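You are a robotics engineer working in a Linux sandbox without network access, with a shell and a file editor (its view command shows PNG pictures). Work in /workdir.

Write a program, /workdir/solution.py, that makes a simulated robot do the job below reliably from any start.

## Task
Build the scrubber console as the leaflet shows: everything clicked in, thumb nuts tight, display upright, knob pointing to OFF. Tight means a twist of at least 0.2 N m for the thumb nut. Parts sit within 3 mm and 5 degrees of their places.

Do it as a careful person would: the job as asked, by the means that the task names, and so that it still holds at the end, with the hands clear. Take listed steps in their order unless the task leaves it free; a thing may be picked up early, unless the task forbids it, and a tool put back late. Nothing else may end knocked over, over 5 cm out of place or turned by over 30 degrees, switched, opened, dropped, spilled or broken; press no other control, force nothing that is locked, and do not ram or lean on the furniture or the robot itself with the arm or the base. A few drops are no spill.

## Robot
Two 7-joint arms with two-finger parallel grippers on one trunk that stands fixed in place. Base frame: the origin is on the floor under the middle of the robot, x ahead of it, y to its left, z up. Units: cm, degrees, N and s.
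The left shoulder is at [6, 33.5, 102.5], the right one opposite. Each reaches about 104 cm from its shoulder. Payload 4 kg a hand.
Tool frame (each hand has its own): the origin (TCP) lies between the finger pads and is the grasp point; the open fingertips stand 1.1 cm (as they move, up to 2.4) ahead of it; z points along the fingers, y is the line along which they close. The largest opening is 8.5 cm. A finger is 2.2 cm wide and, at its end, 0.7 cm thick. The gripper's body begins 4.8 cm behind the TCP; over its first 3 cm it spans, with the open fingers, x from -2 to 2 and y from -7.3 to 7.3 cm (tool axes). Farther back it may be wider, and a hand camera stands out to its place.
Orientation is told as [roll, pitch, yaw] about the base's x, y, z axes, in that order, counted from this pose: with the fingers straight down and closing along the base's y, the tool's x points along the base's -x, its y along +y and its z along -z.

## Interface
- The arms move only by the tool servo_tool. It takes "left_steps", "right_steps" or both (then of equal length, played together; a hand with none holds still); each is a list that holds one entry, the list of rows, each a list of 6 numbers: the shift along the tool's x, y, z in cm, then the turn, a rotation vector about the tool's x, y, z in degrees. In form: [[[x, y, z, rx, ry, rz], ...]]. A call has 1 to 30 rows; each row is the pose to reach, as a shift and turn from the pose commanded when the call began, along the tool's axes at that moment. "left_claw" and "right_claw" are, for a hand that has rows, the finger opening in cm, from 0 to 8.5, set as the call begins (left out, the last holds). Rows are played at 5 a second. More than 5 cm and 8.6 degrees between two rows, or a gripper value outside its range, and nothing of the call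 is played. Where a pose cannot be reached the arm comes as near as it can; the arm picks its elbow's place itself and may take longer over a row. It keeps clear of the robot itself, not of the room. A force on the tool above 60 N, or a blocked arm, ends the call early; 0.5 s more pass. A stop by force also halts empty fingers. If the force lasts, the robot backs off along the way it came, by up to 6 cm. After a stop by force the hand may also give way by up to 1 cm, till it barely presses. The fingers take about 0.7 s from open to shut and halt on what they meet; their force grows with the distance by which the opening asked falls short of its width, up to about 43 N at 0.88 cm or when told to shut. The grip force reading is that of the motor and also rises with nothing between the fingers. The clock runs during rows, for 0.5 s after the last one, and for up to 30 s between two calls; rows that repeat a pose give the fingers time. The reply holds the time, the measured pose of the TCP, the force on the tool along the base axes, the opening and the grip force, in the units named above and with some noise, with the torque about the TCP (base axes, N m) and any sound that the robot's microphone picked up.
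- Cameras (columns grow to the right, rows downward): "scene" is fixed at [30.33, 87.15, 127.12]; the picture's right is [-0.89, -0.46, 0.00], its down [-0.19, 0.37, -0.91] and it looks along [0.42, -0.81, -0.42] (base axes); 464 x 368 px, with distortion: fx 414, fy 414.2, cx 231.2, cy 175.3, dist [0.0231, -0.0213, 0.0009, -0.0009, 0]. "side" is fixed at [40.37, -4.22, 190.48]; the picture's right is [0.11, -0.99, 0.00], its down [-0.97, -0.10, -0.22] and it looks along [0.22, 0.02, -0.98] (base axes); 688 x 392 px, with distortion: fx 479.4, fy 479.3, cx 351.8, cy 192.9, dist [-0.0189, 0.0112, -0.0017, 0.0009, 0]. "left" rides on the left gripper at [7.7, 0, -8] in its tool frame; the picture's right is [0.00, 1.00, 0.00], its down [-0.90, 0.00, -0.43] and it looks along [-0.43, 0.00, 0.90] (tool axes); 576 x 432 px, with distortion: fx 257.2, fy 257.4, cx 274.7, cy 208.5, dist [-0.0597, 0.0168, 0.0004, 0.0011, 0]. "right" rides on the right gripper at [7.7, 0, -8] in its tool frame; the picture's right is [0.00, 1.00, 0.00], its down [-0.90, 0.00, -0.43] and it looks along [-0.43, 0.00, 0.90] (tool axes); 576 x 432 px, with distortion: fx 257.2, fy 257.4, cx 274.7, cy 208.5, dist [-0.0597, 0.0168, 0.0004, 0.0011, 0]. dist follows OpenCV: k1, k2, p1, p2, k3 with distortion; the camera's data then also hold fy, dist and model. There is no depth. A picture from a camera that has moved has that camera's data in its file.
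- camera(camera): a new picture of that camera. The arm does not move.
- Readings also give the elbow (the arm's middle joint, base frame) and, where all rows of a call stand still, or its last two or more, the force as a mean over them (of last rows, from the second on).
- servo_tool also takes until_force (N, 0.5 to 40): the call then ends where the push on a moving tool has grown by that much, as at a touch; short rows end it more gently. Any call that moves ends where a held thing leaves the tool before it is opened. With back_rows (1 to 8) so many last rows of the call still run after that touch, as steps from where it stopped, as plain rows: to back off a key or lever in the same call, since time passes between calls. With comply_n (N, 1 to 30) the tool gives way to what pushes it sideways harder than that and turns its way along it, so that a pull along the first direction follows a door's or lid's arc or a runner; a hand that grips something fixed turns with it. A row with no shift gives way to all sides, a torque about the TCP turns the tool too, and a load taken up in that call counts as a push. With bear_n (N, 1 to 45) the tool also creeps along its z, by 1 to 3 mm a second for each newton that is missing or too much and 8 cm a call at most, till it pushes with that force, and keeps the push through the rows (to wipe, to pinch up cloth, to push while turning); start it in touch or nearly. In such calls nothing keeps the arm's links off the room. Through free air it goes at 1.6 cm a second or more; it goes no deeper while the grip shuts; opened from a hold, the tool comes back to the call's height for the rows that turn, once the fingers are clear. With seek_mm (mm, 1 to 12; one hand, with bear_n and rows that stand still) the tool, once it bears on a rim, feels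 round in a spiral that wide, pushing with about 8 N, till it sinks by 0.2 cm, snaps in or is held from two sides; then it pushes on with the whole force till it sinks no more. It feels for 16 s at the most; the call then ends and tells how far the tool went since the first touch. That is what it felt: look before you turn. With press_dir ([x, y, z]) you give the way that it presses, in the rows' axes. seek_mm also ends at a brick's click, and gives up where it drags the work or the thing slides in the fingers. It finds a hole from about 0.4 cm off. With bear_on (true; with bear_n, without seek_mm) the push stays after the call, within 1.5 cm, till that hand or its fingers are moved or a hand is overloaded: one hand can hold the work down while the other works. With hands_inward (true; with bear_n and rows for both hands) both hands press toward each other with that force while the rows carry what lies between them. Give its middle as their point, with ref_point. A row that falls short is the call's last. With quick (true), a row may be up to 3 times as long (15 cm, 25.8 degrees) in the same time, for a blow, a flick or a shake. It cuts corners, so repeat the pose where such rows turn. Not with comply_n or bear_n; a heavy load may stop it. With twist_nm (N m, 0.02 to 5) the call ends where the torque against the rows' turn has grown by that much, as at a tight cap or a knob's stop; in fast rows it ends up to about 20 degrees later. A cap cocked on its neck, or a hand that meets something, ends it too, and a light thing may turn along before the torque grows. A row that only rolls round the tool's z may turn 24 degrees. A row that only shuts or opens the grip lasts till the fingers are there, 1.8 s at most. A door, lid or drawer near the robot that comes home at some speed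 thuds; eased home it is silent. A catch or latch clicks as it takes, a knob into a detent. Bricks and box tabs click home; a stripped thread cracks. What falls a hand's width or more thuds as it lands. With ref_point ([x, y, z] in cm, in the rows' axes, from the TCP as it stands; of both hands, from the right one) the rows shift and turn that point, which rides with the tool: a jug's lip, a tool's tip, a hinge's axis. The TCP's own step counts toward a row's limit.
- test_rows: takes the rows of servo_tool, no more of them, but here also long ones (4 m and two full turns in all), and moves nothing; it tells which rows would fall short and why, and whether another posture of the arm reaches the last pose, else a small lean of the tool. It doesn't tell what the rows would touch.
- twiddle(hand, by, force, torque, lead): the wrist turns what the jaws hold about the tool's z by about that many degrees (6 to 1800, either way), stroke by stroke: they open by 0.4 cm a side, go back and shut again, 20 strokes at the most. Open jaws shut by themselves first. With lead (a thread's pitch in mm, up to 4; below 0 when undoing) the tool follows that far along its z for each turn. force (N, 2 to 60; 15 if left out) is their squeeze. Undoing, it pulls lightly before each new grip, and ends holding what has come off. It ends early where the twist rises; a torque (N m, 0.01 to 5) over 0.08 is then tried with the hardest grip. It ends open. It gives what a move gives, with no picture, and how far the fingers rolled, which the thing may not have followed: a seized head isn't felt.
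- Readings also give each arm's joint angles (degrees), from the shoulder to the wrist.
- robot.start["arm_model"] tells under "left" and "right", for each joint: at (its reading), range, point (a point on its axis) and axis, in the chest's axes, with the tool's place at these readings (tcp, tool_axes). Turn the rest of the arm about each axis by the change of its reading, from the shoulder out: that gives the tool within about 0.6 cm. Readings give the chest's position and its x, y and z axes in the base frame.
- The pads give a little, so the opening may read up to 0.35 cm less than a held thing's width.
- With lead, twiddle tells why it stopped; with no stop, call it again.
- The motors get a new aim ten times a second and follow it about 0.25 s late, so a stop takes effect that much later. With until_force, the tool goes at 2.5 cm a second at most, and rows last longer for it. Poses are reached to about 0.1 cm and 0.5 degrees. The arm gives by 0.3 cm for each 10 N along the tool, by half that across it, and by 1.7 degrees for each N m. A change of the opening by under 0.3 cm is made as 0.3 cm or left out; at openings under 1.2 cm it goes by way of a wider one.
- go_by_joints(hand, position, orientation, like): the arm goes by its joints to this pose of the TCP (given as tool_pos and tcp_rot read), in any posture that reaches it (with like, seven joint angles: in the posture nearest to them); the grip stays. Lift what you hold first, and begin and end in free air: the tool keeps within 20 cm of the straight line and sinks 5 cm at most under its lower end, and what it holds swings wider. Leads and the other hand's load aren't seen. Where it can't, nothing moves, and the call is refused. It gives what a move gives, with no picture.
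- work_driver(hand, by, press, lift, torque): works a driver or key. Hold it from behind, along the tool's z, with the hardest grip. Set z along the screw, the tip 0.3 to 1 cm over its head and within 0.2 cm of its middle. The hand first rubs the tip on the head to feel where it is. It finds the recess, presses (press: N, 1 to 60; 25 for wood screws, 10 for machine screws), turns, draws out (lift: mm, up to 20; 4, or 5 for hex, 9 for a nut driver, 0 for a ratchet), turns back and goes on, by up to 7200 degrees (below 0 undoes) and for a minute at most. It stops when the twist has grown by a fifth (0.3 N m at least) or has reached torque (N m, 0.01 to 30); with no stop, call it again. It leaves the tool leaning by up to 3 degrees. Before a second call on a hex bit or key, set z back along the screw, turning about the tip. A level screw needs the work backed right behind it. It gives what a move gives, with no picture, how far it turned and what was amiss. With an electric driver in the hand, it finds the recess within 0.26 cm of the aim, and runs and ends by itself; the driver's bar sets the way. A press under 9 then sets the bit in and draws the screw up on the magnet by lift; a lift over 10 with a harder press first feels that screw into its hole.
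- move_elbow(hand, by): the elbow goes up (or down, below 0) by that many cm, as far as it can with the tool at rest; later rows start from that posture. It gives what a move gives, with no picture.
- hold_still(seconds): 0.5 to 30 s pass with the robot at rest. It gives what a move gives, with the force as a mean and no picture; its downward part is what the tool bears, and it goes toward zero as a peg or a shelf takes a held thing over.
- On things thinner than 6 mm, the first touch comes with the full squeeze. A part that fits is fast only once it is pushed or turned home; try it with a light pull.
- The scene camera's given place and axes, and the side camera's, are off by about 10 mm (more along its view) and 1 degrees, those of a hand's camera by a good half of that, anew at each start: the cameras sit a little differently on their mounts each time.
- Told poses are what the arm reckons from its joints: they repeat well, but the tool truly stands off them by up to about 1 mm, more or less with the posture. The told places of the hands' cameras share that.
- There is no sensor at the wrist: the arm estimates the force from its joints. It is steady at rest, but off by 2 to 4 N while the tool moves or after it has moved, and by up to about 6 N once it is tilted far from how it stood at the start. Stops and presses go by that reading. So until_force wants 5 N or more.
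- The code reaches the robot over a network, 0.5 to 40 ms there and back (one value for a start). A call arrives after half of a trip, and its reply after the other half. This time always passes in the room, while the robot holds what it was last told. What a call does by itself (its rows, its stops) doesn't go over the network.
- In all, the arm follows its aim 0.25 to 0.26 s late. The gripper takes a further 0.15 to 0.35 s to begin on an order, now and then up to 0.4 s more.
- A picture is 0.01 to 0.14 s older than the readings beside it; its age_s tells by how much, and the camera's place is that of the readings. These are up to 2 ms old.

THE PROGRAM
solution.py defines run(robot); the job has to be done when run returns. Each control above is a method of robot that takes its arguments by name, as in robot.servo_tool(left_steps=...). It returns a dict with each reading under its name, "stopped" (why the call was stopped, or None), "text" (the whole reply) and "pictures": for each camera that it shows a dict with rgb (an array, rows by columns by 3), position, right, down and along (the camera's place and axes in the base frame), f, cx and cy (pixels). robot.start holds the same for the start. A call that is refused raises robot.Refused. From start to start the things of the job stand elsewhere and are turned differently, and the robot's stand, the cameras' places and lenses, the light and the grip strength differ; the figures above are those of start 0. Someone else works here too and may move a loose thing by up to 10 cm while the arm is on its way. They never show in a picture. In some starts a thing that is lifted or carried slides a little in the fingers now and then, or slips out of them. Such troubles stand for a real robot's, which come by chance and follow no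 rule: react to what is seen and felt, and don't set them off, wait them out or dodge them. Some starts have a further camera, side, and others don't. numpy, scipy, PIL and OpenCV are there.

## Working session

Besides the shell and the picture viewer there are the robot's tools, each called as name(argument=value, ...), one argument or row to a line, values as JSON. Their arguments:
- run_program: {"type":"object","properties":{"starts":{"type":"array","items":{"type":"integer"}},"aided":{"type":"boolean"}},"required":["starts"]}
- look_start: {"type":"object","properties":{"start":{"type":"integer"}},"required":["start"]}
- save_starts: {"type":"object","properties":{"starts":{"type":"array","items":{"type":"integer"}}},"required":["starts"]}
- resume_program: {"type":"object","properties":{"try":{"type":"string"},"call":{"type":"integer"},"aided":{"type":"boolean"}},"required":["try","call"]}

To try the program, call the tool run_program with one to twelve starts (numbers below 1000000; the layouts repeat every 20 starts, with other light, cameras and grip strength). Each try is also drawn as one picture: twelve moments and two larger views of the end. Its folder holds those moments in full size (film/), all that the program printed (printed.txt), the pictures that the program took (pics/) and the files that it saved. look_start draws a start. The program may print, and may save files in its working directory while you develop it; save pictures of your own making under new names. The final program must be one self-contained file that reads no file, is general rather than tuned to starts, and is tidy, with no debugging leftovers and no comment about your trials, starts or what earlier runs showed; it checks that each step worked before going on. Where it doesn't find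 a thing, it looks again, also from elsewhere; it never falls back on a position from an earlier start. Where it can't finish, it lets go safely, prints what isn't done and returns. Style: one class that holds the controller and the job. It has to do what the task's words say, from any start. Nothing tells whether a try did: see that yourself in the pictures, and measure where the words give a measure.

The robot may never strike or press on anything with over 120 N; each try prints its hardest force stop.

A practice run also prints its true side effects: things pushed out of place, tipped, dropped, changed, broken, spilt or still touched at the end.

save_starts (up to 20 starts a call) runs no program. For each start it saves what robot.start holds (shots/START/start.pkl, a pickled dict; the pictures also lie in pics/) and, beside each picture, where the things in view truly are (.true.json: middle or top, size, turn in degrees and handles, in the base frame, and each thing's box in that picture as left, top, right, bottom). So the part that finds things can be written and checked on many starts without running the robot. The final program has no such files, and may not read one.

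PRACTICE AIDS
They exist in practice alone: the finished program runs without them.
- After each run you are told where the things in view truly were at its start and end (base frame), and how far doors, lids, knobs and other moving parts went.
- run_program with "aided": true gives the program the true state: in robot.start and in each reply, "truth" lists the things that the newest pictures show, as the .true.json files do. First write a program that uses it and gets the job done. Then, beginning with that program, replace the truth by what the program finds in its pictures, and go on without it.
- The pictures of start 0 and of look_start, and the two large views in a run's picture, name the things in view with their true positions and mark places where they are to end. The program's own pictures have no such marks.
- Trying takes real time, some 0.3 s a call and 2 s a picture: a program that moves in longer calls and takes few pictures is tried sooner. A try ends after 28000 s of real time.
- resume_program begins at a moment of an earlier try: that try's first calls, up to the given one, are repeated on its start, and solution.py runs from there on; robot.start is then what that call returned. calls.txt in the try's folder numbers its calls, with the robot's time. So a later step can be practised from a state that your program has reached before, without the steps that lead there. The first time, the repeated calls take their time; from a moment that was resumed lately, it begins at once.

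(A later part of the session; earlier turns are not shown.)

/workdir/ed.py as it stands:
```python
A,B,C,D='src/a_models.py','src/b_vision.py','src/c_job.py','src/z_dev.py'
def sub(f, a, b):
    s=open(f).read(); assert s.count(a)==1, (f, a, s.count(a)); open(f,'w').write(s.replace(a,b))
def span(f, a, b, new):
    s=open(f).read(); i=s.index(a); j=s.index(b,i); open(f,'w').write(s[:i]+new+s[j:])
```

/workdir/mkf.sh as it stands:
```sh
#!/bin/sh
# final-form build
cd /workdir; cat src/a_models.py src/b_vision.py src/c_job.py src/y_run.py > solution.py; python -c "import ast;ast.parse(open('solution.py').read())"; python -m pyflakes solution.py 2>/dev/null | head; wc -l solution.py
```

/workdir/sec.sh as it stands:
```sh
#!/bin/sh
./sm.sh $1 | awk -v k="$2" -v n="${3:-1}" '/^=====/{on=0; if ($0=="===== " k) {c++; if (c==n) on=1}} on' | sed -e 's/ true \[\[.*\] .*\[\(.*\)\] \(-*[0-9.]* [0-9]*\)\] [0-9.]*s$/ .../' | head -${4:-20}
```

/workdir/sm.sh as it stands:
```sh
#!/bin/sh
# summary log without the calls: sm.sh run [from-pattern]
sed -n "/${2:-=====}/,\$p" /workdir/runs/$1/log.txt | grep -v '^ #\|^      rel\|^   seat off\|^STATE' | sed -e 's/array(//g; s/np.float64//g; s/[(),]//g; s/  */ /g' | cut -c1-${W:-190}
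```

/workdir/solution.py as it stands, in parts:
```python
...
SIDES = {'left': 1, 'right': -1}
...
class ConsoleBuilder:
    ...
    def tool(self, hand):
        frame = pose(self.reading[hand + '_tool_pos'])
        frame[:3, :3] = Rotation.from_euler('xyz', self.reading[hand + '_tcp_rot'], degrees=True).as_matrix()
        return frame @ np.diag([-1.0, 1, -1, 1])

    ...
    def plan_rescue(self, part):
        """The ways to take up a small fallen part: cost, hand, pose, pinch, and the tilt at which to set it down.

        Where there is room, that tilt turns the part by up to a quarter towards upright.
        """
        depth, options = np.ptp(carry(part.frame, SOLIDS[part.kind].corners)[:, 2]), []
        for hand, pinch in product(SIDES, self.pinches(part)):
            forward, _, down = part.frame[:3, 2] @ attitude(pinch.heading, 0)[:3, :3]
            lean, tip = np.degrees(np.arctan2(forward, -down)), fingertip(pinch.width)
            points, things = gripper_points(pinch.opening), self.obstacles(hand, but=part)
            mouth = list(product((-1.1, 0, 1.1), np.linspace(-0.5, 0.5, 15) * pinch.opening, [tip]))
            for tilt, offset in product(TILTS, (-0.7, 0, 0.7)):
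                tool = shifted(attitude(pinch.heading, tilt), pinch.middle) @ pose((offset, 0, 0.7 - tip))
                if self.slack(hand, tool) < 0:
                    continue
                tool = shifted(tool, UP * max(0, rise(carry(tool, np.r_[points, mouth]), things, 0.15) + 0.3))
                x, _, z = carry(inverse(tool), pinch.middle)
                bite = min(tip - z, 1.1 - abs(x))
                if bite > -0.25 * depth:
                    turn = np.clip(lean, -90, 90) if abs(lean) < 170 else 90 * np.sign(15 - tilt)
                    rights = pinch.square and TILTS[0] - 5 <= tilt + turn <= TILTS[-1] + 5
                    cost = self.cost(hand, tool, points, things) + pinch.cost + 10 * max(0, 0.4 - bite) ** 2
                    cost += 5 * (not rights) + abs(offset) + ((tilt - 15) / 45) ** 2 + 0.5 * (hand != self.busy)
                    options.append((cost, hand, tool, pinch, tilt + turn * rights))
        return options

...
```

run_program(
  starts=[2024,2025,2026,2027,2028,2029,2030,2031,2032,2033,2034,2035],
  aided=true,
)

```text
start 2024: the program ran to its end; ended at 721 s after 337 calls; force stops 0; side effects: none; picture: runs/047_start2024/film.png
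truly, at the start (base frame, cm): relay board middle [84.0, -29.9, 75.2], turned -75.0 degrees; console fascia middle [75.3, 36.1, 75.0], turned -92.0 degrees; plug-in relay middle [59.0, 12.3, 75.3], turned -106.0 degrees; plug-in relay middle [57.9, 18.2, 75.3], turned -105.0 degrees; cartridge fuse middle [56.0, 27.4, 75.2], turned -103.0 degrees; cartridge fuse middle [55.4, 31.5, 75.2], turned -49.0 degrees; cartridge fuse middle [60.2, 30.8, 75.2], turned -93.0 degrees; thumb nut middle [66.0, -19.1, 74.7], turned -58.0 degrees; thumb nut middle [67.7, -27.8, 74.7], turned -82.0 degrees; push button middle [60.9, -30.8, 75.2], turned -96.0 degrees; push button middle [63.1, -25.0, 75.2], turned -92.0 degrees; push button middle [71.2, -33.6, 75.2], turned -100.0 degrees; signal lens middle [55.0, -15.5, 75.3], turned -117.0 degrees; signal lens middle [56.5, -4.4, 75.3], turned -89.0 degrees; stop button middle [68.5, -41.6, 76.0], turned -78.0 degrees; hour display middle [57.3, 3.4, 75.0], turned -58.0 degrees
truly, at the end (base frame, cm): relay board middle [76.0, 0.0, 77.1], turned -90.0 degrees; console fascia middle [75.3, 36.1, 75.0], turned -92.0 degrees; plug-in relay middle [78.2, 5.4, 77.7], turned -90.0 degrees; plug-in relay middle [74.0, 5.4, 77.7], turned -90.0 degrees; cartridge fuse middle [79.1, -5.0, 77.6], turned -90.0 degrees; cartridge fuse middle [76.0, -5.0, 77.6], turned -90.0 degrees; cartridge fuse middle [72.9, -5.0, 77.6], turned -90.0 degrees; thumb nut middle [66.0, -19.1, 74.7], turned -58.0 degrees; thumb nut middle [67.7, -27.8, 74.7], turned -82.0 degrees; push button middle [60.9, -30.8, 75.2], turned -96.0 degrees; push button middle [63.1, -25.0, 75.2], turned -92.0 degrees; push button middle [71.2, -33.6, 75.2], turned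 -100.0 degrees; signal lens middle [55.0, -15.5, 75.3], turned -117.0 degrees; signal lens middle [56.5, -4.4, 75.3], turned -89.0 degrees; stop button middle [68.5, -41.6, 76.0], turned -78.0 degrees; hour display middle [57.3, 3.4, 75.0], turned -58.0 degrees

start 2025: the program ran to its end; ended at 789 s after 382 calls; force stops 0; side effects: none; picture: runs/047_start2025/film.png
truly, at the start (base frame, cm): relay board middle [82.1, -33.7, 75.2], turned -110.0 degrees; console fascia middle [76.9, 32.4, 75.0], turned -104.0 degrees; plug-in relay middle [60.7, 12.9, 75.3], turned -79.0 degrees; plug-in relay middle [55.6, 18.1, 75.3], turned -100.0 degrees; cartridge fuse middle [61.9, 34.6, 75.2], turned -100.0 degrees; cartridge fuse middle [62.9, 30.4, 75.2], turned -91.0 degrees; cartridge fuse middle [61.5, 24.7, 75.2], turned -122.0 degrees; thumb nut middle [69.3, -19.2, 74.7], turned -110.0 degrees; thumb nut middle [71.4, -25.2, 74.7], turned -80.0 degrees; push button middle [55.0, -25.7, 75.2], turned -86.0 degrees; push button middle [61.3, -26.2, 75.2], turned -58.0 degrees; push button middle [54.5, -33.8, 75.2], turned -123.0 degrees; signal lens middle [56.6, -16.2, 75.3], turned -85.0 degrees; signal lens middle [59.6, -7.7, 75.3], turned -114.0 degrees; stop button middle [69.2, -38.5, 76.0], turned -58.0 degrees; hour display middle [57.5, 1.2, 75.0], turned -95.0 degrees
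truly, at the end (base frame, cm): relay board middle [75.9, 0.0, 77.1], turned -90.0 degrees; console fascia middle [76.9, 32.4, 75.0], turned -104.0 degrees; plug-in relay middle [78.0, 5.4, 77.7], turned -90.0 degrees; plug-in relay middle [73.8, 5.4, 77.7], turned -90.0 degrees; cartridge fuse middle [79.0, -5.0, 77.6], turned -90.0 degrees; cartridge fuse middle [75.9, -5.0, 77.6], turned -91.0 degrees; cartridge fuse middle [72.8, -5.0, 77.6], turned -90.0 degrees; thumb nut middle [69.3, -19.2, 74.7], turned -110.0 degrees; thumb nut middle [71.4, -25.2, 74.7], turned -80.0 degrees; push button middle [55.0, -25.7, 75.2], turned -86.0 degrees; push button middle [61.3, -26.2, 75.2], turned -58.0 degrees; push button middle [54.5, -33.8, 75.2], turned -123.0 degrees; signal lens middle [56.6, -16.2, 75.3], turned -85.0 degrees; signal lens middle [59.6, -7.7, 75.3], turned -114.0 degrees; stop button middle [69.2, -38.5, 76.0], turned -58.0 degrees; hour display middle [57.5, 1.2, 75.0], turned -95.0 degrees

start 2026: the program ran to its end; ended at 933 s after 414 calls; force stops 0; side effects: none; picture: runs/047_start2026/film.png
truly, at the start (base frame, cm): relay board middle [82.1, -29.3, 75.2], turned -125.0 degrees; console fascia middle [73.1, 33.8, 75.0], turned -87.0 degrees; plug-in relay middle [57.8, 9.8, 75.3], turned -88.0 degrees; plug-in relay middle [56.1, 20.6, 75.3], turned -105.0 degrees; cartridge fuse middle [59.1, 32.4, 75.2], turned -69.0 degrees; cartridge fuse middle [58.4, 39.3, 75.2], turned -90.0 degrees; cartridge fuse middle [63.4, 16.0, 75.2], turned -82.0 degrees; thumb nut middle [65.7, -21.5, 74.7], turned -81.0 degrees; thumb nut middle [64.9, -31.0, 74.7], turned -96.0 degrees; push button middle [57.1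, -30.8, 75.2], turned -76.0 degrees; push button middle [58.7, -25.1, 75.2], turned -87.0 degrees; push button middle [55.4, -37.5, 75.2], turned -88.0 degrees; signal lens middle [61.6, -17.0, 75.3], turned -91.0 degrees; signal lens middle [55.1, -4.1, 75.3], turned -94.0 degrees; stop button middle [66.3, -38.1, 76.0], turned -88.0 degrees; hour display middle [60.6, -1.9, 75.0], turned -82.0 degrees
truly, at the end (base frame, cm): relay board middle [75.9, -0.1, 77.1], turned -90.0 degrees; console fascia middle [73.1, 33.8, 75.0], turned -87.0 degrees; plug-in relay middle [78.0, 5.3, 77.7], turned -90.0 degrees; plug-in relay middle [73.8, 5.3, 77.7], turned -89.0 degrees; cartridge fuse middle [79.0, -5.1, 77.6], turned -90.0 degrees; cartridge fuse middle [75.9, -5.1, 77.6], turned -90.0 degrees; cartridge fuse middle [72.8, -5.1, 77.6], turned -90.0 degrees; thumb nut middle [65.7, -21.5, 74.7], turned -81.0 degrees; thumb nut middle [64.9, -31.0, 74.7], turned -96.0 degrees; push button middle [57.1, -30.8, 75.2], turned -76.0 degrees; push button middle [58.7, -25.1, 75.2], turned -87.0 degrees; push button middle [55.4, -37.5, 75.2], turned -88.0 degrees; signal lens middle [61.6, -17.0, 75.3], turned -91.0 degrees; signal lens middle [55.1, -4.1, 75.3], turned -94.0 degrees; stop button middle [66.3, -38.1, 76.0], turned -88.0 degrees; hour display middle [60.6, -1.9, 75.0], turned -82.0 degrees

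start 2027: the program ran to its end; ended at 732 s after 340 calls; force stops 0; side effects: none; picture: runs/047_start2027/film.png
truly, at the start (base frame, cm): relay board middle [82.9, -29.4, 75.2], turned -102.0 degrees; console fascia middle [74.9, 33.1, 75.0], turned -86.0 degrees; plug-in relay middle [60.2, 10.3, 75.3], turned -97.0 degrees; plug-in relay middle [61.9, 20.7, 75.3], turned -95.0 degrees; cartridge fuse middle [62.1, 29.9, 75.2], turned -96.0 degrees; cartridge fuse middle [53.5, 35.6, 75.2], turned -81.0 degrees; cartridge fuse middle [55.3, 18.1, 75.2], turned -90.0 degrees; thumb nut middle [72.9, -27.5, 74.7], turned -87.0 degrees; thumb nut middle [67.4, -18.9, 74.7], turned -100.0 degrees; push button middle [66.2, -30.4, 75.2], turned -89.0 degrees; push button middle [60.8, -27.7, 75.2], turned -115.0 degrees; push button middle [63.6, -36.7, 75.2], turned -54.0 degrees; signal lens middle [55.6, -8.3, 75.3], turned -88.0 degrees; signal lens middle [61.8, -1.1, 75.3], turned -108.0 degrees; stop button middle [70.8, -40.1, 76.0], turned -118.0 degrees; hour display middle [56.4, 1.6, 75.0], turned -94.0 degrees
truly, at the end (base frame, cm): relay board middle [75.9, -0.1, 77.1], turned -90.0 degrees; console fascia middle [74.9, 33.1, 75.0], turned -86.0 degrees; plug-in relay middle [73.8, 5.3, 77.7], turned -90.0 degrees; plug-in relay middle [78.0, 5.3, 77.7], turned -90.0 degrees; cartridge fuse middle [79.0, -5.1, 77.6], turned -91.0 degrees; cartridge fuse middle [75.9, -5.1, 77.6], turned -90.0 degrees; cartridge fuse middle [72.8, -5.1, 77.6], turned -90.0 degrees; thumb nut middle [72.9, -27.5, 74.7], turned -87.0 degrees; thumb nut middle [67.4, -18.9, 74.7], turned -100.0 degrees; push button middle [66.2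, -30.4, 75.2], turned -89.0 degrees; push button middle [60.8, -27.7, 75.2], turned -115.0 degrees; push button middle [63.6, -36.7, 75.2], turned -54.0 degrees; signal lens middle [55.6, -8.3, 75.3], turned -88.0 degrees; signal lens middle [61.8, -1.1, 75.3], turned -108.0 degrees; stop button middle [70.8, -40.1, 76.0], turned -118.0 degrees; hour display middle [56.4, 1.6, 75.0], turned -94.0 degrees

start 2028: the program ran to its end; ended at 703 s after 336 calls; force stops 0; side effects: none; picture: runs/047_start2028/film.png
truly, at the start (base frame, cm): relay board middle [81.3, -31.8, 75.2], turned -104.0 degrees; console fascia middle [79.1, 34.5, 75.0], turned -71.0 degrees; plug-in relay middle [59.9, 13.4, 75.3], turned -85.0 degrees; plug-in relay middle [54.6, 14.7, 75.3], turned -86.0 degrees; cartridge fuse middle [59.9, 32.6, 75.2], turned -56.0 degrees; cartridge fuse middle [64.1, 29.2, 75.2], turned -106.0 degrees; cartridge fuse middle [64.2, 22.8, 75.2], turned -56.0 degrees; thumb nut middle [65.8, -19.9, 74.7], turned -98.0 degrees; thumb nut middle [65.5, -30.9, 74.7], turned -69.0 degrees; push button middle [54.8, -19.0, 75.2], turned -118.0 degrees; push button middle [60.3, -29.3, 75.2], turned -65.0 degrees; push button middle [58.6, -36.5, 75.2], turned -75.0 degrees; signal lens middle [70.2, -20.8, 75.3], turned -75.0 degrees; signal lens middle [57.0, -8.9, 75.3], turned -85.0 degrees; stop button middle [68.4, -39.8, 76.0], turned -63.0 degrees; hour display middle [59.8, 2.8, 75.0], turned -104.0 degrees
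truly, at the end (base frame, cm): relay board middle [75.9, -0.1, 77.1], turned -90.0 degrees; console fascia middle [79.1, 34.5, 75.0], turned -71.0 degrees; plug-in relay middle [73.8, 5.3, 77.7], turned -91.0 degrees; plug-in relay middle [78.0, 5.3, 77.7], turned -90.0 degrees; cartridge fuse middle [79.0, -5.1, 77.6], turned -90.0 degrees; cartridge fuse middle [75.9, -5.1, 77.6], turned -90.0 degrees; cartridge fuse middle [72.8, -5.1, 77.6], turned -89.0 degrees; thumb nut middle [65.8, -19.9, 74.7], turned -98.0 degrees; thumb nut middle [65.5, -30.9, 74.7], turned -69.0 degrees; push button middle [54.8, -19.0, 75.2], turned -118.0 degrees; push button middle [60.3, -29.3, 75.2], turned -65.0 degrees; push button middle [58.6, -36.5, 75.2], turned -75.0 degrees; signal lens middle [70.2, -20.8, 75.3], turned -75.0 degrees; signal lens middle [57.0, -8.9, 75.3], turned -85.0 degrees; stop button middle [68.4, -39.8, 76.0], turned -63.0 degrees; hour display middle [59.8, 2.8, 75.0], turned -104.0 degrees

start 2029: the program ran to its end; ended at 714 s after 335 calls; force stops 0; side effects: none; picture: runs/047_start2029/film.png
truly, at the start (base frame, cm): relay board middle [80.1, -31.9, 75.2], turned -114.0 degrees; console fascia middle [74.5, 31.2, 75.0], turned -83.0 degrees; plug-in relay middle [55.5, 10.9, 75.3], turned -49.0 degrees; plug-in relay middle [60.6, 20.9, 75.3], turned -91.0 degrees; cartridge fuse middle [53.2, 24.3, 75.2], turned -62.0 degrees; cartridge fuse middle [54.7, 36.6, 75.2], turned -74.0 degrees; cartridge fuse middle [58.4, 27.4, 75.2], turned -99.0 degrees; thumb nut middle [65.0, -26.0, 74.7], turned -104.0 degrees; thumb nut middle [67.3, -33.1, 74.7], turned -100.0 degrees; push button middle [55.0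, -24.9, 75.2], turned -83.0 degrees; push button middle [53.6, -19.6, 75.2], turned -98.0 degrees; push button middle [60.4, -35.5, 75.2], turned -84.0 degrees; signal lens middle [69.2, -18.6, 75.3], turned -97.0 degrees; signal lens middle [61.7, -17.6, 75.3], turned -83.0 degrees; stop button middle [66.5, -42.4, 76.0], turned -103.0 degrees; hour display middle [60.1, -1.1, 75.0], turned -56.0 degrees
truly, at the end (base frame, cm): relay board middle [75.9, 0.0, 77.1], turned -90.0 degrees; console fascia middle [74.5, 31.2, 75.0], turned -83.0 degrees; plug-in relay middle [78.0, 5.4, 77.7], turned -90.0 degrees; plug-in relay middle [73.8, 5.4, 77.7], turned -90.0 degrees; cartridge fuse middle [79.0, -5.0, 77.6], turned -90.0 degrees; cartridge fuse middle [75.9, -5.0, 77.6], turned -90.0 degrees; cartridge fuse middle [72.8, -5.0, 77.6], turned -90.0 degrees; thumb nut middle [65.0, -26.0, 74.7], turned -104.0 degrees; thumb nut middle [67.3, -33.1, 74.7], turned -100.0 degrees; push button middle [55.0, -24.9, 75.2], turned -83.0 degrees; push button middle [53.6, -19.6, 75.2], turned -98.0 degrees; push button middle [60.4, -35.5, 75.2], turned -84.0 degrees; signal lens middle [69.2, -18.6, 75.3], turned -97.0 degrees; signal lens middle [61.7, -17.6, 75.3], turned -83.0 degrees; stop button middle [66.5, -42.4, 76.0], turned -103.0 degrees; hour display middle [60.1, -1.1, 75.0], turned -56.0 degrees

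start 2030: the program ran to its end; ended at 865 s after 414 calls; force stops 0; side effects: none; picture: runs/047_start2030/film.png
truly, at the start (base frame, cm): relay board middle [82.2, -34.4, 75.2], turned -73.0 degrees; console fascia middle [74.6, 34.8, 75.0], turned -81.0 degrees; plug-in relay middle [54.6, 8.2, 75.3], turned -86.0 degrees; plug-in relay middle [62.0, 10.8, 75.3], turned -113.0 degrees; cartridge fuse middle [54.6, 32.0, 75.2], turned -87.0 degrees; cartridge fuse middle [54.9, 39.1, 75.2], turned -123.0 degrees; cartridge fuse middle [58.0, 23.8, 75.2], turned -76.0 degrees; thumb nut middle [77.5, -20.2, 74.7], turned -67.0 degrees; thumb nut middle [65.8, -23.6, 74.7], turned -99.0 degrees; push button middle [55.3, -29.4, 75.2], turned -94.0 degrees; push button middle [59.9, -23.9, 75.2], turned -82.0 degrees; push button middle [58.3, -36.5, 75.2], turned -98.0 degrees; signal lens middle [58.9, -18.6, 75.3], turned -120.0 degrees; signal lens middle [59.1, -11.9, 75.3], turned -84.0 degrees; stop button middle [68.4, -36.8, 76.0], turned -97.0 degrees; hour display middle [60.1, -0.4, 75.0], turned -89.0 degrees
truly, at the end (base frame, cm): relay board middle [75.9, 0.0, 77.1], turned -90.0 degrees; console fascia middle [74.6, 34.8, 75.0], turned -81.0 degrees; plug-in relay middle [78.0, 5.4, 77.7], turned -90.0 degrees; plug-in relay middle [73.8, 5.4, 77.7], turned -90.0 degrees; cartridge fuse middle [79.0, -5.0, 77.6], turned -90.0 degrees; cartridge fuse middle [75.9, -5.0, 77.6], turned -90.0 degrees; cartridge fuse middle [72.8, -5.0, 77.6], turned -90.0 degrees; thumb nut middle [77.5, -20.2, 74.7], turned -67.0 degrees; thumb nut middle [65.8, -23.6, 74.7], turned -99.0 degrees; push button middle [55.3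, -29.4, 75.2], turned -94.0 degrees; push button middle [59.9, -23.9, 75.2], turned -82.0 degrees; push button middle [58.3, -36.5, 75.2], turned -98.0 degrees; signal lens middle [58.9, -18.6, 75.3], turned -120.0 degrees; signal lens middle [59.1, -11.9, 75.3], turned -84.0 degrees; stop button middle [68.4, -36.8, 76.0], turned -97.0 degrees; hour display middle [60.1, -0.4, 75.0], turned -89.0 degrees

start 2031: the program ran to its end; ended at 709 s after 331 calls; force stops 0; side effects: none; picture: runs/047_start2031/film.png
truly, at the start (base frame, cm): relay board middle [85.8, -29.0, 75.2], turned -81.0 degrees; console fascia middle [80.2, 35.8, 75.0], turned -111.0 degrees; plug-in relay middle [61.2, 8.8, 75.3], turned -106.0 degrees; plug-in relay middle [56.0, 14.1, 75.3], turned -71.0 degrees; cartridge fuse middle [56.3, 26.2, 75.2], turned -70.0 degrees; cartridge fuse middle [64.0, 33.9, 75.2], turned -80.0 degrees; cartridge fuse middle [64.4, 20.9, 75.2], turned -89.0 degrees; thumb nut middle [74.4, -22.3, 74.7], turned -67.0 degrees; thumb nut middle [69.8, -29.3, 74.7], turned -115.0 degrees; push button middle [53.7, -25.8, 75.2], turned -89.0 degrees; push button middle [54.9, -17.3, 75.2], turned -52.0 degrees; push button middle [73.9, -41.5, 75.2], turned -55.0 degrees; signal lens middle [67.2, -22.3, 75.3], turned -74.0 degrees; signal lens middle [61.1, -17.4, 75.3], turned -60.0 degrees; stop button middle [74.7, -34.9, 76.0], turned -99.0 degrees; hour display middle [55.9, -3.2, 75.0], turned -93.0 degrees
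truly, at the end (base frame, cm): relay board middle [75.9, 0.0, 77.1], turned -90.0 degrees; console fascia middle [80.2, 35.8, 75.0], turned -111.0 degrees; plug-in relay middle [73.8, 5.4, 77.7], turned -89.0 degrees; plug-in relay middle [78.0, 5.4, 77.7], turned -91.0 degrees; cartridge fuse middle [79.0, -5.0, 77.6], turned -90.0 degrees; cartridge fuse middle [75.9, -5.0, 77.6], turned -90.0 degrees; cartridge fuse middle [72.8, -5.0, 77.6], turned -90.0 degrees; thumb nut middle [74.4, -22.3, 74.7], turned -67.0 degrees; thumb nut middle [69.8, -29.3, 74.7], turned -115.0 degrees; push button middle [53.7, -25.8, 75.2], turned -89.0 degrees; push button middle [54.9, -17.3, 75.2], turned -52.0 degrees; push button middle [73.9, -41.5, 75.2], turned -55.0 degrees; signal lens middle [67.2, -22.3, 75.3], turned -74.0 degrees; signal lens middle [61.1, -17.4, 75.3], turned -60.0 degrees; stop button middle [74.7, -34.9, 76.0], turned -99.0 degrees; hour display middle [55.9, -3.2, 75.0], turned -93.0 degrees

start 2032: the program ran to its end; ended at 655 s after 344 calls; force stops 0; side effects: none; picture: runs/047_start2032/film.png
truly, at the start (base frame, cm): relay board middle [89.2, -32.7, 75.2], turned -83.0 degrees; console fascia middle [79.4, 35.2, 75.0], turned -107.0 degrees; plug-in relay middle [56.5, 12.1, 75.3], turned -92.0 degrees; plug-in relay middle [59.3, 18.8, 75.3], turned -105.0 degrees; cartridge fuse middle [57.8, 31.9, 75.2], turned -63.0 degrees; cartridge fuse middle [63.4, 36.3, 75.2], turned -76.0 degrees; cartridge fuse middle [65.6, 25.3, 75.2], turned -90.0 degrees; thumb nut middle [76.6, -19.9, 74.7], turned -87.0 degrees; thumb nut middle [75.3, -28.6, 74.7], turned -118.0 degrees; push button middle [58.0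, -31.1, 75.2], turned -66.0 degrees; push button middle [67.5, -22.3, 75.2], turned -100.0 degrees; push button middle [68.8, -28.7, 75.2], turned -72.0 degrees; signal lens middle [56.1, -18.0, 75.3], turned -108.0 degrees; signal lens middle [62.1, -10.5, 75.3], turned -109.0 degrees; stop button middle [70.0, -41.6, 76.0], turned -80.0 degrees; hour display middle [59.6, 0.2, 75.0], turned -53.0 degrees
truly, at the end (base frame, cm): relay board middle [75.9, -0.1, 77.1], turned -90.0 degrees; console fascia middle [79.4, 35.2, 75.0], turned -107.0 degrees; plug-in relay middle [78.0, 5.3, 77.7], turned -90.0 degrees; plug-in relay middle [73.8, 5.3, 77.7], turned -90.0 degrees; cartridge fuse middle [79.0, -5.1, 77.6], turned -90.0 degrees; cartridge fuse middle [75.9, -5.1, 77.6], turned -90.0 degrees; cartridge fuse middle [72.8, -5.1, 77.6], turned -90.0 degrees; thumb nut middle [76.6, -19.9, 74.7], turned -87.0 degrees; thumb nut middle [75.3, -28.6, 74.7], turned -118.0 degrees; push button middle [58.0, -31.1, 75.2], turned -66.0 degrees; push button middle [67.5, -22.3, 75.2], turned -100.0 degrees; push button middle [68.8, -28.7, 75.2], turned -72.0 degrees; signal lens middle [56.1, -18.0, 75.3], turned -108.0 degrees; signal lens middle [62.1, -10.5, 75.3], turned -109.0 degrees; stop button middle [70.0, -41.6, 76.0], turned -80.0 degrees; hour display middle [59.6, 0.2, 75.0], turned -53.0 degrees

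start 2033: the program ran to its end; ended at 987 s after 491 calls; force stops 0; side effects: none; picture: runs/047_start2033/film.png
truly, at the start (base frame, cm): relay board middle [82.1, -32.5, 75.2], turned -125.0 degrees; console fascia middle [83.9, 31.1, 75.0], turned -102.0 degrees; plug-in relay middle [66.2, 22.5, 75.3], turned -100.0 degrees; plug-in relay middle [56.4, 8.9, 75.3], turned -120.0 degrees; cartridge fuse middle [53.5, 25.5, 75.2], turned -74.0 degrees; cartridge fuse middle [58.0, 37.1, 75.2], turned -101.0 degrees; cartridge fuse middle [59.0, 19.0, 75.2], turned -132.0 degrees; thumb nut middle [68.9, -23.2, 74.7], turned -92.0 degrees; thumb nut middle [68.4, -27.7, 74.7], turned -99.0 degrees; push button middle [54.5, -19.4, 75.2], turned -115.0 degrees; push button middle [62.3, -22.9, 75.2], turned -106.0 degrees; push button middle [56.8, -32.3, 75.2], turned -106.0 degrees; signal lens middle [53.7, -10.7, 75.3], turned -63.0 degrees; signal lens middle [71.1, -18.3, 75.3], turned -98.0 degrees; stop button middle [68.2, -37.4, 76.0], turned -54.0 degrees; hour display middle [61.1, -0.9, 75.0], turned -95.0 degrees
truly, at the end (base frame, cm): relay board middle [76.0, -0.1, 77.1], turned -90.0 degrees; console fascia middle [83.9, 31.1, 75.0], turned -102.0 degrees; plug-in relay middle [73.9, 5.3, 77.7], turned -90.0 degrees; plug-in relay middle [78.1, 5.3, 77.7], turned -90.0 degrees; cartridge fuse middle [79.1, -5.1, 77.6], turned -90.0 degrees; cartridge fuse middle [76.0, -5.1, 77.6], turned -90.0 degrees; cartridge fuse middle [72.9, -5.1, 77.6], turned -90.0 degrees; thumb nut middle [68.9, -23.2, 74.7], turned -92.0 degrees; thumb nut middle [68.4, -27.7, 74.7], turned -99.0 degrees; push button middle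 [54.5, -19.4, 75.2], turned -115.0 degrees; push button middle [62.3, -22.9, 75.2], turned -106.0 degrees; push button middle [56.8, -32.3, 75.2], turned -106.0 degrees; signal lens middle [53.7, -10.7, 75.3], turned -63.0 degrees; signal lens middle [71.1, -18.3, 75.3], turned -98.0 degrees; stop button middle [68.2, -37.4, 76.0], turned -54.0 degrees; hour display middle [61.1, -1.0, 75.0], turned -95.0 degrees

start 2034: the program ran to its end; ended at 730 s after 385 calls; force stops 0; side effects: none; picture: runs/047_start2034/film.png
truly, at the start (base frame, cm): relay board middle [83.2, -27.2, 75.2], turned -71.0 degrees; console fascia middle [87.2, 33.1, 75.0], turned -105.0 degrees; plug-in relay middle [56.3, 12.6, 75.3], turned -58.0 degrees; plug-in relay middle [61.8, 11.0, 75.3], turned -74.0 degrees; cartridge fuse middle [69.8, 28.6, 75.2], turned -68.0 degrees; cartridge fuse middle [59.4, 37.4, 75.2], turned -63.0 degrees; cartridge fuse middle [55.7, 25.9, 75.2], turned -86.0 degrees; thumb nut middle [69.0, -26.0, 74.7], turned -79.0 degrees; thumb nut middle [66.8, -21.1, 74.7], turned -97.0 degrees; push button middle [54.2, -31.6, 75.2], turned -95.0 degrees; push button middle [56.7, -23.6, 75.2], turned -106.0 degrees; push button middle [69.3, -44.7, 75.2], turned -107.0 degrees; signal lens middle [71.2, -18.4, 75.3], turned -103.0 degrees; signal lens middle [57.3, -9.2, 75.3], turned -69.0 degrees; stop button middle [66.8, -33.2, 76.0], turned -111.0 degrees; hour display middle [57.2, 2.7, 75.0], turned -106.0 degrees
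truly, at the end (base frame, cm): relay board middle [75.9, 0.0, 77.1], turned -90.0 degrees; console fascia middle [87.2, 33.1, 75.0], turned -105.0 degrees; plug-in relay middle [78.0, 5.4, 77.7], turned -90.0 degrees; plug-in relay middle [73.8, 5.4, 77.7], turned -90.0 degrees; cartridge fuse middle [79.0, -5.0, 77.6], turned -90.0 degrees; cartridge fuse middle [75.9, -5.0, 77.6], turned -90.0 degrees; cartridge fuse middle [72.8, -5.0, 77.6], turned -90.0 degrees; thumb nut middle [69.0, -26.0, 74.7], turned -79.0 degrees; thumb nut middle [66.8, -21.1, 74.7], turned -97.0 degrees; push button middle [54.2, -31.6, 75.2], turned -95.0 degrees; push button middle [56.7, -23.6, 75.2], turned -106.0 degrees; push button middle [69.3, -44.7, 75.2], turned -107.0 degrees; signal lens middle [71.2, -18.4, 75.3], turned -103.0 degrees; signal lens middle [57.3, -9.2, 75.3], turned -69.0 degrees; stop button middle [66.8, -33.2, 76.0], turned -111.0 degrees; hour display middle [57.2, 2.6, 75.0], turned -106.0 degrees

start 2035: the program ran to its end; ended at 615 s after 344 calls; force stops 0; side effects: none; picture: runs/047_start2035/film.png
truly, at the start (base frame, cm): relay board middle [91.3, -30.8, 75.2], turned -68.0 degrees; console fascia middle [83.1, 33.2, 75.0], turned -93.0 degrees; plug-in relay middle [70.6, 22.5, 75.3], turned -77.0 degrees; plug-in relay middle [55.6, 18.0, 75.3], turned -117.0 degrees; cartridge fuse middle [70.2, 35.6, 75.2], turned -90.0 degrees; cartridge fuse middle [71.1, 43.3, 75.2], turned -57.0 degrees; cartridge fuse middle [61.2, 17.5, 75.2], turned -124.0 degrees; thumb nut middle [75.0, -20.5, 74.7], turned -115.0 degrees; thumb nut middle [76.9, -34.4, 74.7], turned -94.0 degrees; push button middle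 [66.1, -23.6, 75.2], turned -91.0 degrees; push button middle [72.2, -28.3, 75.2], turned -129.0 degrees; push button middle [56.2, -33.8, 75.2], turned -86.0 degrees; signal lens middle [67.1, -19.0, 75.3], turned -81.0 degrees; signal lens middle [60.4, -16.3, 75.3], turned -100.0 degrees; stop button middle [66.3, -35.8, 76.0], turned -120.0 degrees; hour display middle [58.6, -1.3, 75.0], turned -90.0 degrees
truly, at the end (base frame, cm): relay board middle [76.0, -0.1, 77.1], turned -90.0 degrees; console fascia middle [83.1, 33.2, 75.0], turned -93.0 degrees; plug-in relay middle [73.9, 5.4, 77.7], turned -90.0 degrees; plug-in relay middle [78.1, 5.3, 77.7], turned -90.0 degrees; cartridge fuse middle [79.1, -5.1, 77.6], turned -90.0 degrees; cartridge fuse middle [76.0, -5.1, 77.6], turned -90.0 degrees; cartridge fuse middle [72.9, -5.0, 77.6], turned -90.0 degrees; thumb nut middle [75.0, -20.5, 74.7], turned -115.0 degrees; thumb nut middle [76.9, -34.4, 74.7], turned -94.0 degrees; push button middle [66.1, -23.6, 75.2], turned -91.0 degrees; push button middle [72.2, -28.3, 75.2], turned -129.0 degrees; push button middle [56.2, -33.8, 75.2], turned -86.0 degrees; signal lens middle [67.1, -19.0, 75.3], turned -81.0 degrees; signal lens middle [60.4, -16.3, 75.3], turned -100.0 degrees; stop button middle [66.3, -35.8, 76.0], turned -120.0 degrees; hour display middle [58.6, -1.3, 75.0], turned -90.0 degrees
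```

```bash
cd /workdir; for s in $(seq 2024 2035); do echo "== $s flips $(grep -c FLIPPING runs/047_start$s/log.txt) reversed $(grep -c REVERSED runs/047_start$s/log.txt) rescues $(grep -c '^rescue' runs/047_start$s/log.txt)"; ./sm.sh 047_start$s | grep -E "^The |^Not|DRAG|ABORT|FAILED|UNWIND|TIMEOUT|SHORT" | grep -v "on purpose"; done; ./sec.sh 047_start2024 "red fuse" 1 16 | cut -c1-150
```

```text
== 2024 flips 5 reversed 5 rescues 10
== 2025 flips 5 reversed 5 rescues 10
The relay: it does not go into its seat.
SHORT [ 0.35 -0.09 -0.19] [-0.03 -0.5 0.27]
== 2026 flips 5 reversed 8 rescues 13
The relay: the fingers did not get hold of it.
UNWIND left [9.4 65.2 -52.3 86.4 -102.5 -93.6 26.9]
The red fuse: the right hand was stopped on its way: out of reach.
The red fuse: the right hand was stopped on its way: out of reach.
== 2027 flips 5 reversed 5 rescues 10
UNWIND left [24.5 70.4 -34.9 36.3 -125.0 -60.4 128.7]
== 2028 flips 5 reversed 5 rescues 10
== 2029 flips 5 reversed 5 rescues 10
SHORT [ 0.26 0.17 -0.25] [-0.01 -0.5 -0.18]
== 2030 flips 5 reversed 5 rescues 14
The relay: it has slipped out of the fingers.
The yellow fuse: it has slipped out of the fingers.
The green fuse: the fingers did not get hold of it.
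== 2031 flips 5 reversed 5 rescues 10
== 2032 flips 0 reversed 0 rescues 5
== 2033 flips 0 reversed 2 rescues 11
The relay: it has slipped out of the fingers.
The yellow fuse: it has slipped out of the fingers.
== 2034 flips 0 reversed 1 rescues 6
The relay: the fingers did not get hold of it.
== 2035 flips 0 reversed 0 rescues 2
The relay: it does not go into its seat.
===== red fuse
plan red fuse standing [55.36 31.53 74. ] yaw -48.0 lean 0.0 left head 42 tilt 20 room 0.40 0.9s
FLIPPING on purpose
close red fuse [55.43 31.58 74. ] yaw 130.9 lean 0.0 true [[55.4 31.5 75.2] -49.0 0]
rescue red fuse left [55.23 31.81 77. ] head -49 tilt 10->10 w 1.50/2.90 pc 0.0 cost 0.4 9.7s
setdown [56. 39. 74.] yaw -109.7 lean 0.2 head 70
study red fuse [56. 39. 75.25] -> 'standing' [56.04 39.19 75.25] 'yaw 70 lean 0' fit [1.09] true [[55.9 39.2 75.3] 70.0 0]
plan red fuse standing [56.04 39.19 74. ] yaw -110.0 lean 0.0 left head -20 tilt 24 room 1.00 0.4s
REVERSED red fuse
close red fuse [56.04 39.24 74. ] yaw 69.4 lean 0.0 true [[55.9 39.2 75.3] 70.0 0]
rescue red fuse left [55.93 38.96 77. ] head 69 tilt 10->10 w 1.50/2.90 pc 0.0 cost 0.6 3.6s
setdown [56. 45. 74.] yaw -69.9 lean 0.1 head -70
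study red fuse [56. 45. 75.25] -> 'standing' [56.05 45.13 75.25] 'yaw 110 lean 0' fit [1.1] true [[55.9 45.1 75.3] -70.0 0]
plan red fuse standing [56.05 45.13 74. ] yaw -70.0 lean 0.0 left head 20 tilt 24 room 1.00 0.8s
close red fuse [55.98 45.12 74. ] yaw -70.6 lean 0.0 true [[55.9 45.1 75.3] -70.0 0]
sight red fuse mid [55.97 45.22 75.25] yaw -70.6 lean 0.0 moved [-0.01 0.1 -0. ] share 0.77 true [[55.9 45.1 75.3] -70.0 0] 
```

```bash
cd /workdir && ./sec.sh 047_start2026 "red fuse" 1 40 | cut -c1-160; awk '/^===== red fuse/{on=1} /^===== green/{on=0} on' runs/047_start2026/log.txt | grep -B6 -A4 "out of reach" | grep "^ #" | cut -c1-330 | head -24
```

```text
===== red fuse
plan red fuse standing [58.58 39.34 74. ] yaw -84.0 lean 0.0 left head 6 tilt 20 room 1.00 0.5s
FLIPPING on purpose
close red fuse [58.46 39.34 74. ] yaw 89.5 lean 0.0 true [[58.4 39.3 75.2] -90.0 0]
rescue red fuse left [58.46 39.03 77. ] head 90 tilt 10->10 w 1.50/2.90 pc 0.0 cost 1.1 6.0s
setdown [56. 21. 74.] yaw -70.1 lean 0.1 head -70
study red fuse [56. 21. 75.25] -> 'standing' [55.93 21.04 75.25] 'yaw 110 lean 0' fit [1.08] true [[55.9 21.1 75.3] 110.0 0]
plan red fuse standing [55.93 21.04 74. ] yaw -70.0 lean 0.0 right head 20 tilt 16 room 1.00 0.2s
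REVERSED red fuse
close red fuse [55.96 21.02 74. ] yaw 109.0 lean 0.0 true [[55.9 21.1 75.3] 110.0 0]
rescue red fuse right [56.16 20.44 77. ] head 109 tilt 20->20 w 1.50/2.90 pc 0.0 cost 0.6 6.4s
setdown [ 56. -51. 74.] yaw -80.1 lean 0.1 head -80
The red fuse: the right hand was stopped on its way: out of reach.
study red fuse [55.96 21.02 75.25] -> 'standing' [55.78 21.2 75.25] 'yaw 110 lean 0' fit [1.11] true [[55.7 21.2 75.3] 109.0 0]
plan red fuse standing [55.78 21.2 74. ] yaw -70.0 lean 0.0 right head 20 tilt 16 room 1.00 0.6s
REVERSED red fuse
close red fuse [55.82 21.09 74. ] yaw 107.7 lean 0.0 true [[55.7 21.2 75.3] 109.0 0]
rescue red fuse right [56.16 20. 76.9 ] head 108 tilt 40->40 w 1.50/2.90 pc 0.0 cost 0.9 10.1s
setdown [ 56. -51. 74.] yaw -80.2 lean 0.2 head -80
The red fuse: the right hand was stopped on its way: out of reach.
study red fuse [55.82 21.09 75.25] -> 'standing' [55.61 21.13 75.25] 'yaw 110 lean 0' fit [1.07] true [[55.6 21.2 75.3] 108.0 0]
plan red fuse standing [55.61 21.13 74. ] yaw -70.0 lean 0.0 right head 20 tilt 16 room 1.00 0.1s
REVERSED red fuse
close red fuse [55.64 21.09 74. ] yaw 108.1 lean 0.0 true [[55.6 21.2 75.3] 108.0 0]
rescue red fuse left [55.54 21.38 77. ] head -72 tilt 10->10 w 1.50/2.90 pc 0.0 cost 1.0 3.2s
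setdown [56. 45. 74.] yaw -110.2 lean 0.2 head 70
study red fuse [56. 45. 75.25] -> 'standing' [55.99 44.86 75.25] 'yaw 70 lean 0' fit [1.12] true [[55.9 44.8 75.3] -110.0 0]
plan red fuse standing [55.99 44.86 74. ] yaw -110.0 lean 0.0 left head -20 tilt 20 room 1.00 0.4s
close red fuse [55.97 44.86 74. ] yaw -109.7 lean 0.0 true [[55.9 44.8 75.3] -110.0 0]
sight red fuse mid [55.98 44.86 75.25] yaw -109.8 lean 0.0 moved [ 0.01 -0.01 -0. ] share 0.87 true [[55.9 44.8 75.3] -110.0 0] 
sight red fuse mid [75.92 -5.09 79.66] yaw -90.8 lean 0.2 moved [-0.05 -0.02 -0. ] share 0.90 true [[75.9 -5.1 79.6] -91.0 0] 
sight red fuse mid [76. -5.05 78.87] yaw -90.4 lean 0.2 moved [ 0.04 0. -0. ] share 0.93 true [[75.9 -5.1 78.8] -90.0 0] 
 #276 617.1 r 17r {'claw': 2.9} -> [56.15, 20.44, 82.54] F[0.4, 3.0, 2.1] M[-0.59, -0.08, -0.12] w2.88 
 #277 618.5 r 4r {'claw': 2.9} -> [56.17, 20.36, 80.22] F[0.7, 1.4, 0.3] M[-0.12, -0.02, -0.08] w2.88 
 #278 620.8 r 9r {'until_force': 8} -> [56.17, 20.46, 76.99] F[-0.6, 2.6, 1.5] M[-0.51, -0.11, 0.07] w2.88 
 #279 622.2 r 1r {'claw': 0.0} -> [56.17, 20.46, 77.02] F[-0.7, 2.6, 1.8] M[-0.49, -0.12, 0.06] w1.52 
 #280 629.7 r 30r {} -> [56.0, -30.58, 80.77] F[1.4, 2.4, -2.4] M[-0.53, 0.27, -0.28] w1.47 ['right hand out of reach, approached as far as the arm can: row 29 (row 29: joint 6, 7 at its end (1 is at the shoulder); short by 0.5 cm and 1.0 degrees)']
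 #281 636.6 r 30r {} -> [55.96, 20.48, 80.15] F[0.6, 2.9, -0.1] M[-0.51, -0.03, -0.17] w1.47 
 #282 637.9 r 4r {} -> [55.86, 20.51, 78.01] F[0.9, 5.1, -0.8] M[-0.65, 0.18, 0.06] w1.47 
 #283 640.4 r 11r {'until_force': 7} -> [56.22, 20.43, 76.96] F[0.4, 2.3, 1.2] M[-0.31, -0.01, -0.18] w1.47 ['stopped in row 10 : force']
 #284 641.3 r 2r {} -> [56.08, 20.52, 76.98] F[0.9, 2.4, 0.1] M[-0.25, 0.21, -0.11] w1.47 
 #300 684.3 r 18r {'claw': 2.9} -> [56.05, 19.96, 82.38] F[-0.2, 1.8, 0.1] M[-0.17, 0.07, -0.15] w2.88 
 #301 685.6 r 4r {'claw': 2.9} -> [56.08, 20.02, 80.05] F[-0.7, 2.9, 0.2] M[-0.19, -0.04, -0.12] w2.88 
 #302 688.0 r 9r {'until_force': 8} -> [56.08, 20.0, 76.9] F[-0.3, 3.1, -0.2] M[-0.15, -0.06, -0.09] w2.88 
 #303 689.3 r 1r {'claw': 0.0} -> [56.08, 20.01, 76.91] F[-0.2, 3.2, -0.1] M[-0.14, -0.04, -0.08] w1.47 
 #304 697.0 r 30r {} -> [55.57, -18.32, 80.59] F[0.9, 3.3, -0.9] M[-0.46, 0.25, 0.12] w1.47 ['right hand out of reach, approached as far as the arm can: row 27 (row 27: joint 6, 7 at its end (1 is at the shoulder); short by 1.1 cm and 3.0 degrees)']
 #305 703.7 r 30r {} -> [55.99, 20.0, 77.89] F[-0.7, 4.0, 0.9] M[-0.38, -0.05, -0.05] w1.47 
 #306 704.4 r 1r {} -> [55.98, 20.0, 77.85] F[-0.7, 3.9, 0.8] M[-0.37, -0.06, -0.04] w1.47 
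 #307 706.8 r 10r {'until_force': 7} -> [56.05, 20.03, 76.97] F[0.7, 2.9, 0.6] M[-0.25, 0.07, 0.14] w1.47 ['stopped in row 9 : force']
 #308 707.7 r 2r {} -> [55.97, 20.02, 76.95] F[0.4, 2.8, 0.0] M[-0.17, 0.11, 0.09] w1.47 
```

```bash
cd /workdir && ./sec.sh 047_start2026 "relay" 1 22 | cut -c1-150;  ./sec.sh 047_start2026 "relay" 2 22 | cut -c1-150; grep -h "^rescue" runs/047_start*/log.txt | awk '{print $NF}' | tr -d s | sort -n | awk '{a[NR]=$1} END{print NR, a[1], a[int(NR/2)], a[NR]}'
```

```text
===== relay
plan relay standing [57.85 9.72 74. ] yaw -96.0 lean 0.0 left head -6 tilt 16 room 1.00 0.7s
FLIPPING on purpose
close relay [57.84 9.83 74. ] yaw 91.9 lean 0.0 true [[57.8 9.8 75.3] -88.0 0]
rescue relay left [57.83 10.13 76.99] head -88 tilt 10->10 w 2.80/4.20 pc 0.0 cost 0.6 17.0s
setdown [56. 51.01 74.01] yaw -99.8 lean 0.3 head 80
study relay [56. 51. 75.31] -> 'standing' [55.93 51.05 75.3 ] 'yaw 80 lean 0' fit [0.92] true [[55.9 51.0 75.3] 80.0 0]
plan relay standing [55.93 51.05 74. ] yaw -100.0 lean 0.0 left head -10 tilt 16 room 1.00 0.7s
REVERSED relay
close relay [55.93 51.08 74. ] yaw 80.1 lean 0.0 true [[55.9 51.0 75.3] 80.0 0]
rescue relay left [55.88 50.79 76.99] head 80 tilt 10->10 w 2.80/4.20 pc 0.0 cost 0.6 7.2s
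setdown [59. 57. 74.] yaw -70.2 lean 0.0 head -70
study relay [59. 57. 75.3] -> 'standing' [59.01 57.04 75.3 ] 'yaw 110 lean 0' fit [0.92] true [[58.9 57.0 75.3] -71.0 0]
plan relay standing [59.01 57.04 74. ] yaw -70.0 lean 0.0 left head 20 tilt 16 room 1.00 0.8s
close relay [58.97 57.07 74. ] yaw -70.6 lean 0.0 true [[58.9 57.0 75.3] -71.0 0]
sight relay mid [58.97 57.07 75.3 ] yaw -70.7 lean 0.0 moved [ 0. 0. -0.] share 0.47 true [[58.9 57.1 75.3] -70.0 0] 
sight relay mid [78.23 5.36 79.7 ] yaw -90.0 lean 0.1 moved [ 0.04 0. -0.01] share 0.64 true [[78.2 5.4 79.7] -90.0 0] 
sight relay mid [78.21 5.44 78.93] yaw -90.0 lean 0.1 moved [ 0. -0. -0.] share 0.42 true [[78.1 5.5 79.0] -90.0 0] 
===== relay
plan relay standing [56.16 20.63 74. ] yaw -108.0 lean 0.0 left head -18 tilt 20 room 1.00 0.6s
FLIPPING on purpose
close relay [56.19 20.62 74. ] yaw 74.2 lean 0.0 true [[56.1 20.6 75.3] -105.0 0]
rescue relay right [56.03 20.05 76.95] head 74 tilt 20->20 w 2.80/4.20 pc 0.0 cost 0.6 10.8s
setdown [ 56. -51. 74.] yaw -79.8 lean 0.1 head -80
study relay [ 56. -51. 75.3] -> 'standing' [ 55.95 -51.12 75.3 ] 'yaw 100 lean 0' fit [0.96] true [[55.9 -50.9 75.3] 100.0 0]
plan relay standing [ 55.95 -51.12 74. ] yaw -80.0 lean 0.0 right head 10 tilt 20 room 1.00 0.2s
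REVERSED relay
close relay [ 55.97 -51.1 74. ] yaw 100.5 lean 0.0 true [[55.9 -50.9 75.3] 100.0 0]
rescue relay right [ 55.92 -50.81 76.99] head -79 tilt 10->10 w 2.80/4.20 pc 0.0 cost 0.6 2.5s
The relay: the fingers did not get hold of it.
study relay [ 55.97 -51.1 75.3 ] -> 'fallen' [ 55.97 -51.1 75.4 ] 'yaw 40 lean 90' fit [-1.1] true [[55.9 -45.8 75.3] 100.0 0]
suspects relay [[ 55.92 -45.99 75.2 ]] ...
study relay [ 55.92 -45.99 75.2 ] -> 'standing' [ 55.94 -46. 75.3 ] 'yaw 100 lean 0' fit [0.99] true [[55.9 -45.8 75.3] 100.0 0]
plan relay standing [ 55.94 -46. 74. ] yaw -80.0 lean 0.0 right head 10 tilt 20 room 0.65 0.5s
REVERSED relay
close relay [ 55.91 -46. 74. ] yaw 99.5 lean 0.0 true [[55.9 -45.8 75.3] 100.0 0]
rescue relay right [ 55.86 -45.71 76.99] head -80 tilt 10->10 w 2.80/4.20 pc 0.0 cost 0.7 9.3s
setdown [ 56. -51. 74.] yaw -109.9 lean 0.1 head 70
study relay [ 56. -51. 75.3] -> 'standing' [ 55.93 -51.18 75.3 ] 'yaw 70 lean 0' fit [0.98] true [[55.9 -51.0 75.3] -110.0 0]
plan relay standing [ 55.93 -51.18 74. ] yaw -110.0 lean 0.0 right head -20 tilt 20 room 1.00 0.8s
111 1.7 10.1 37.4
```

```bash
cd /workdir && python - <<'EOF'
from ed import *
sub(C,"""                    cost += 5 * (not rights) + abs(offset) + ((tilt - 15) / 45) ** 2 + 0.5 * (hand != self.busy)
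""","""                    cost += 5 * (not rights) + abs(offset) + ((tilt - 15) / 45) ** 2
                    cost += 0.5 * (hand != self.busy) + 0.07 * max(0, -SIDES[hand] * tool[1, 3])
""")
EOF
./mkf.sh && cp solution.py cand_048.py && awk 'length>135' solution.py | wc -l && diff final_045.py solution.py | grep -c '^[<>]' && grep -n -i -E "truth|cfg|open\(|pickle|debug|on purpose" solution.py
```

```text
1614 solution.py
0
54
```

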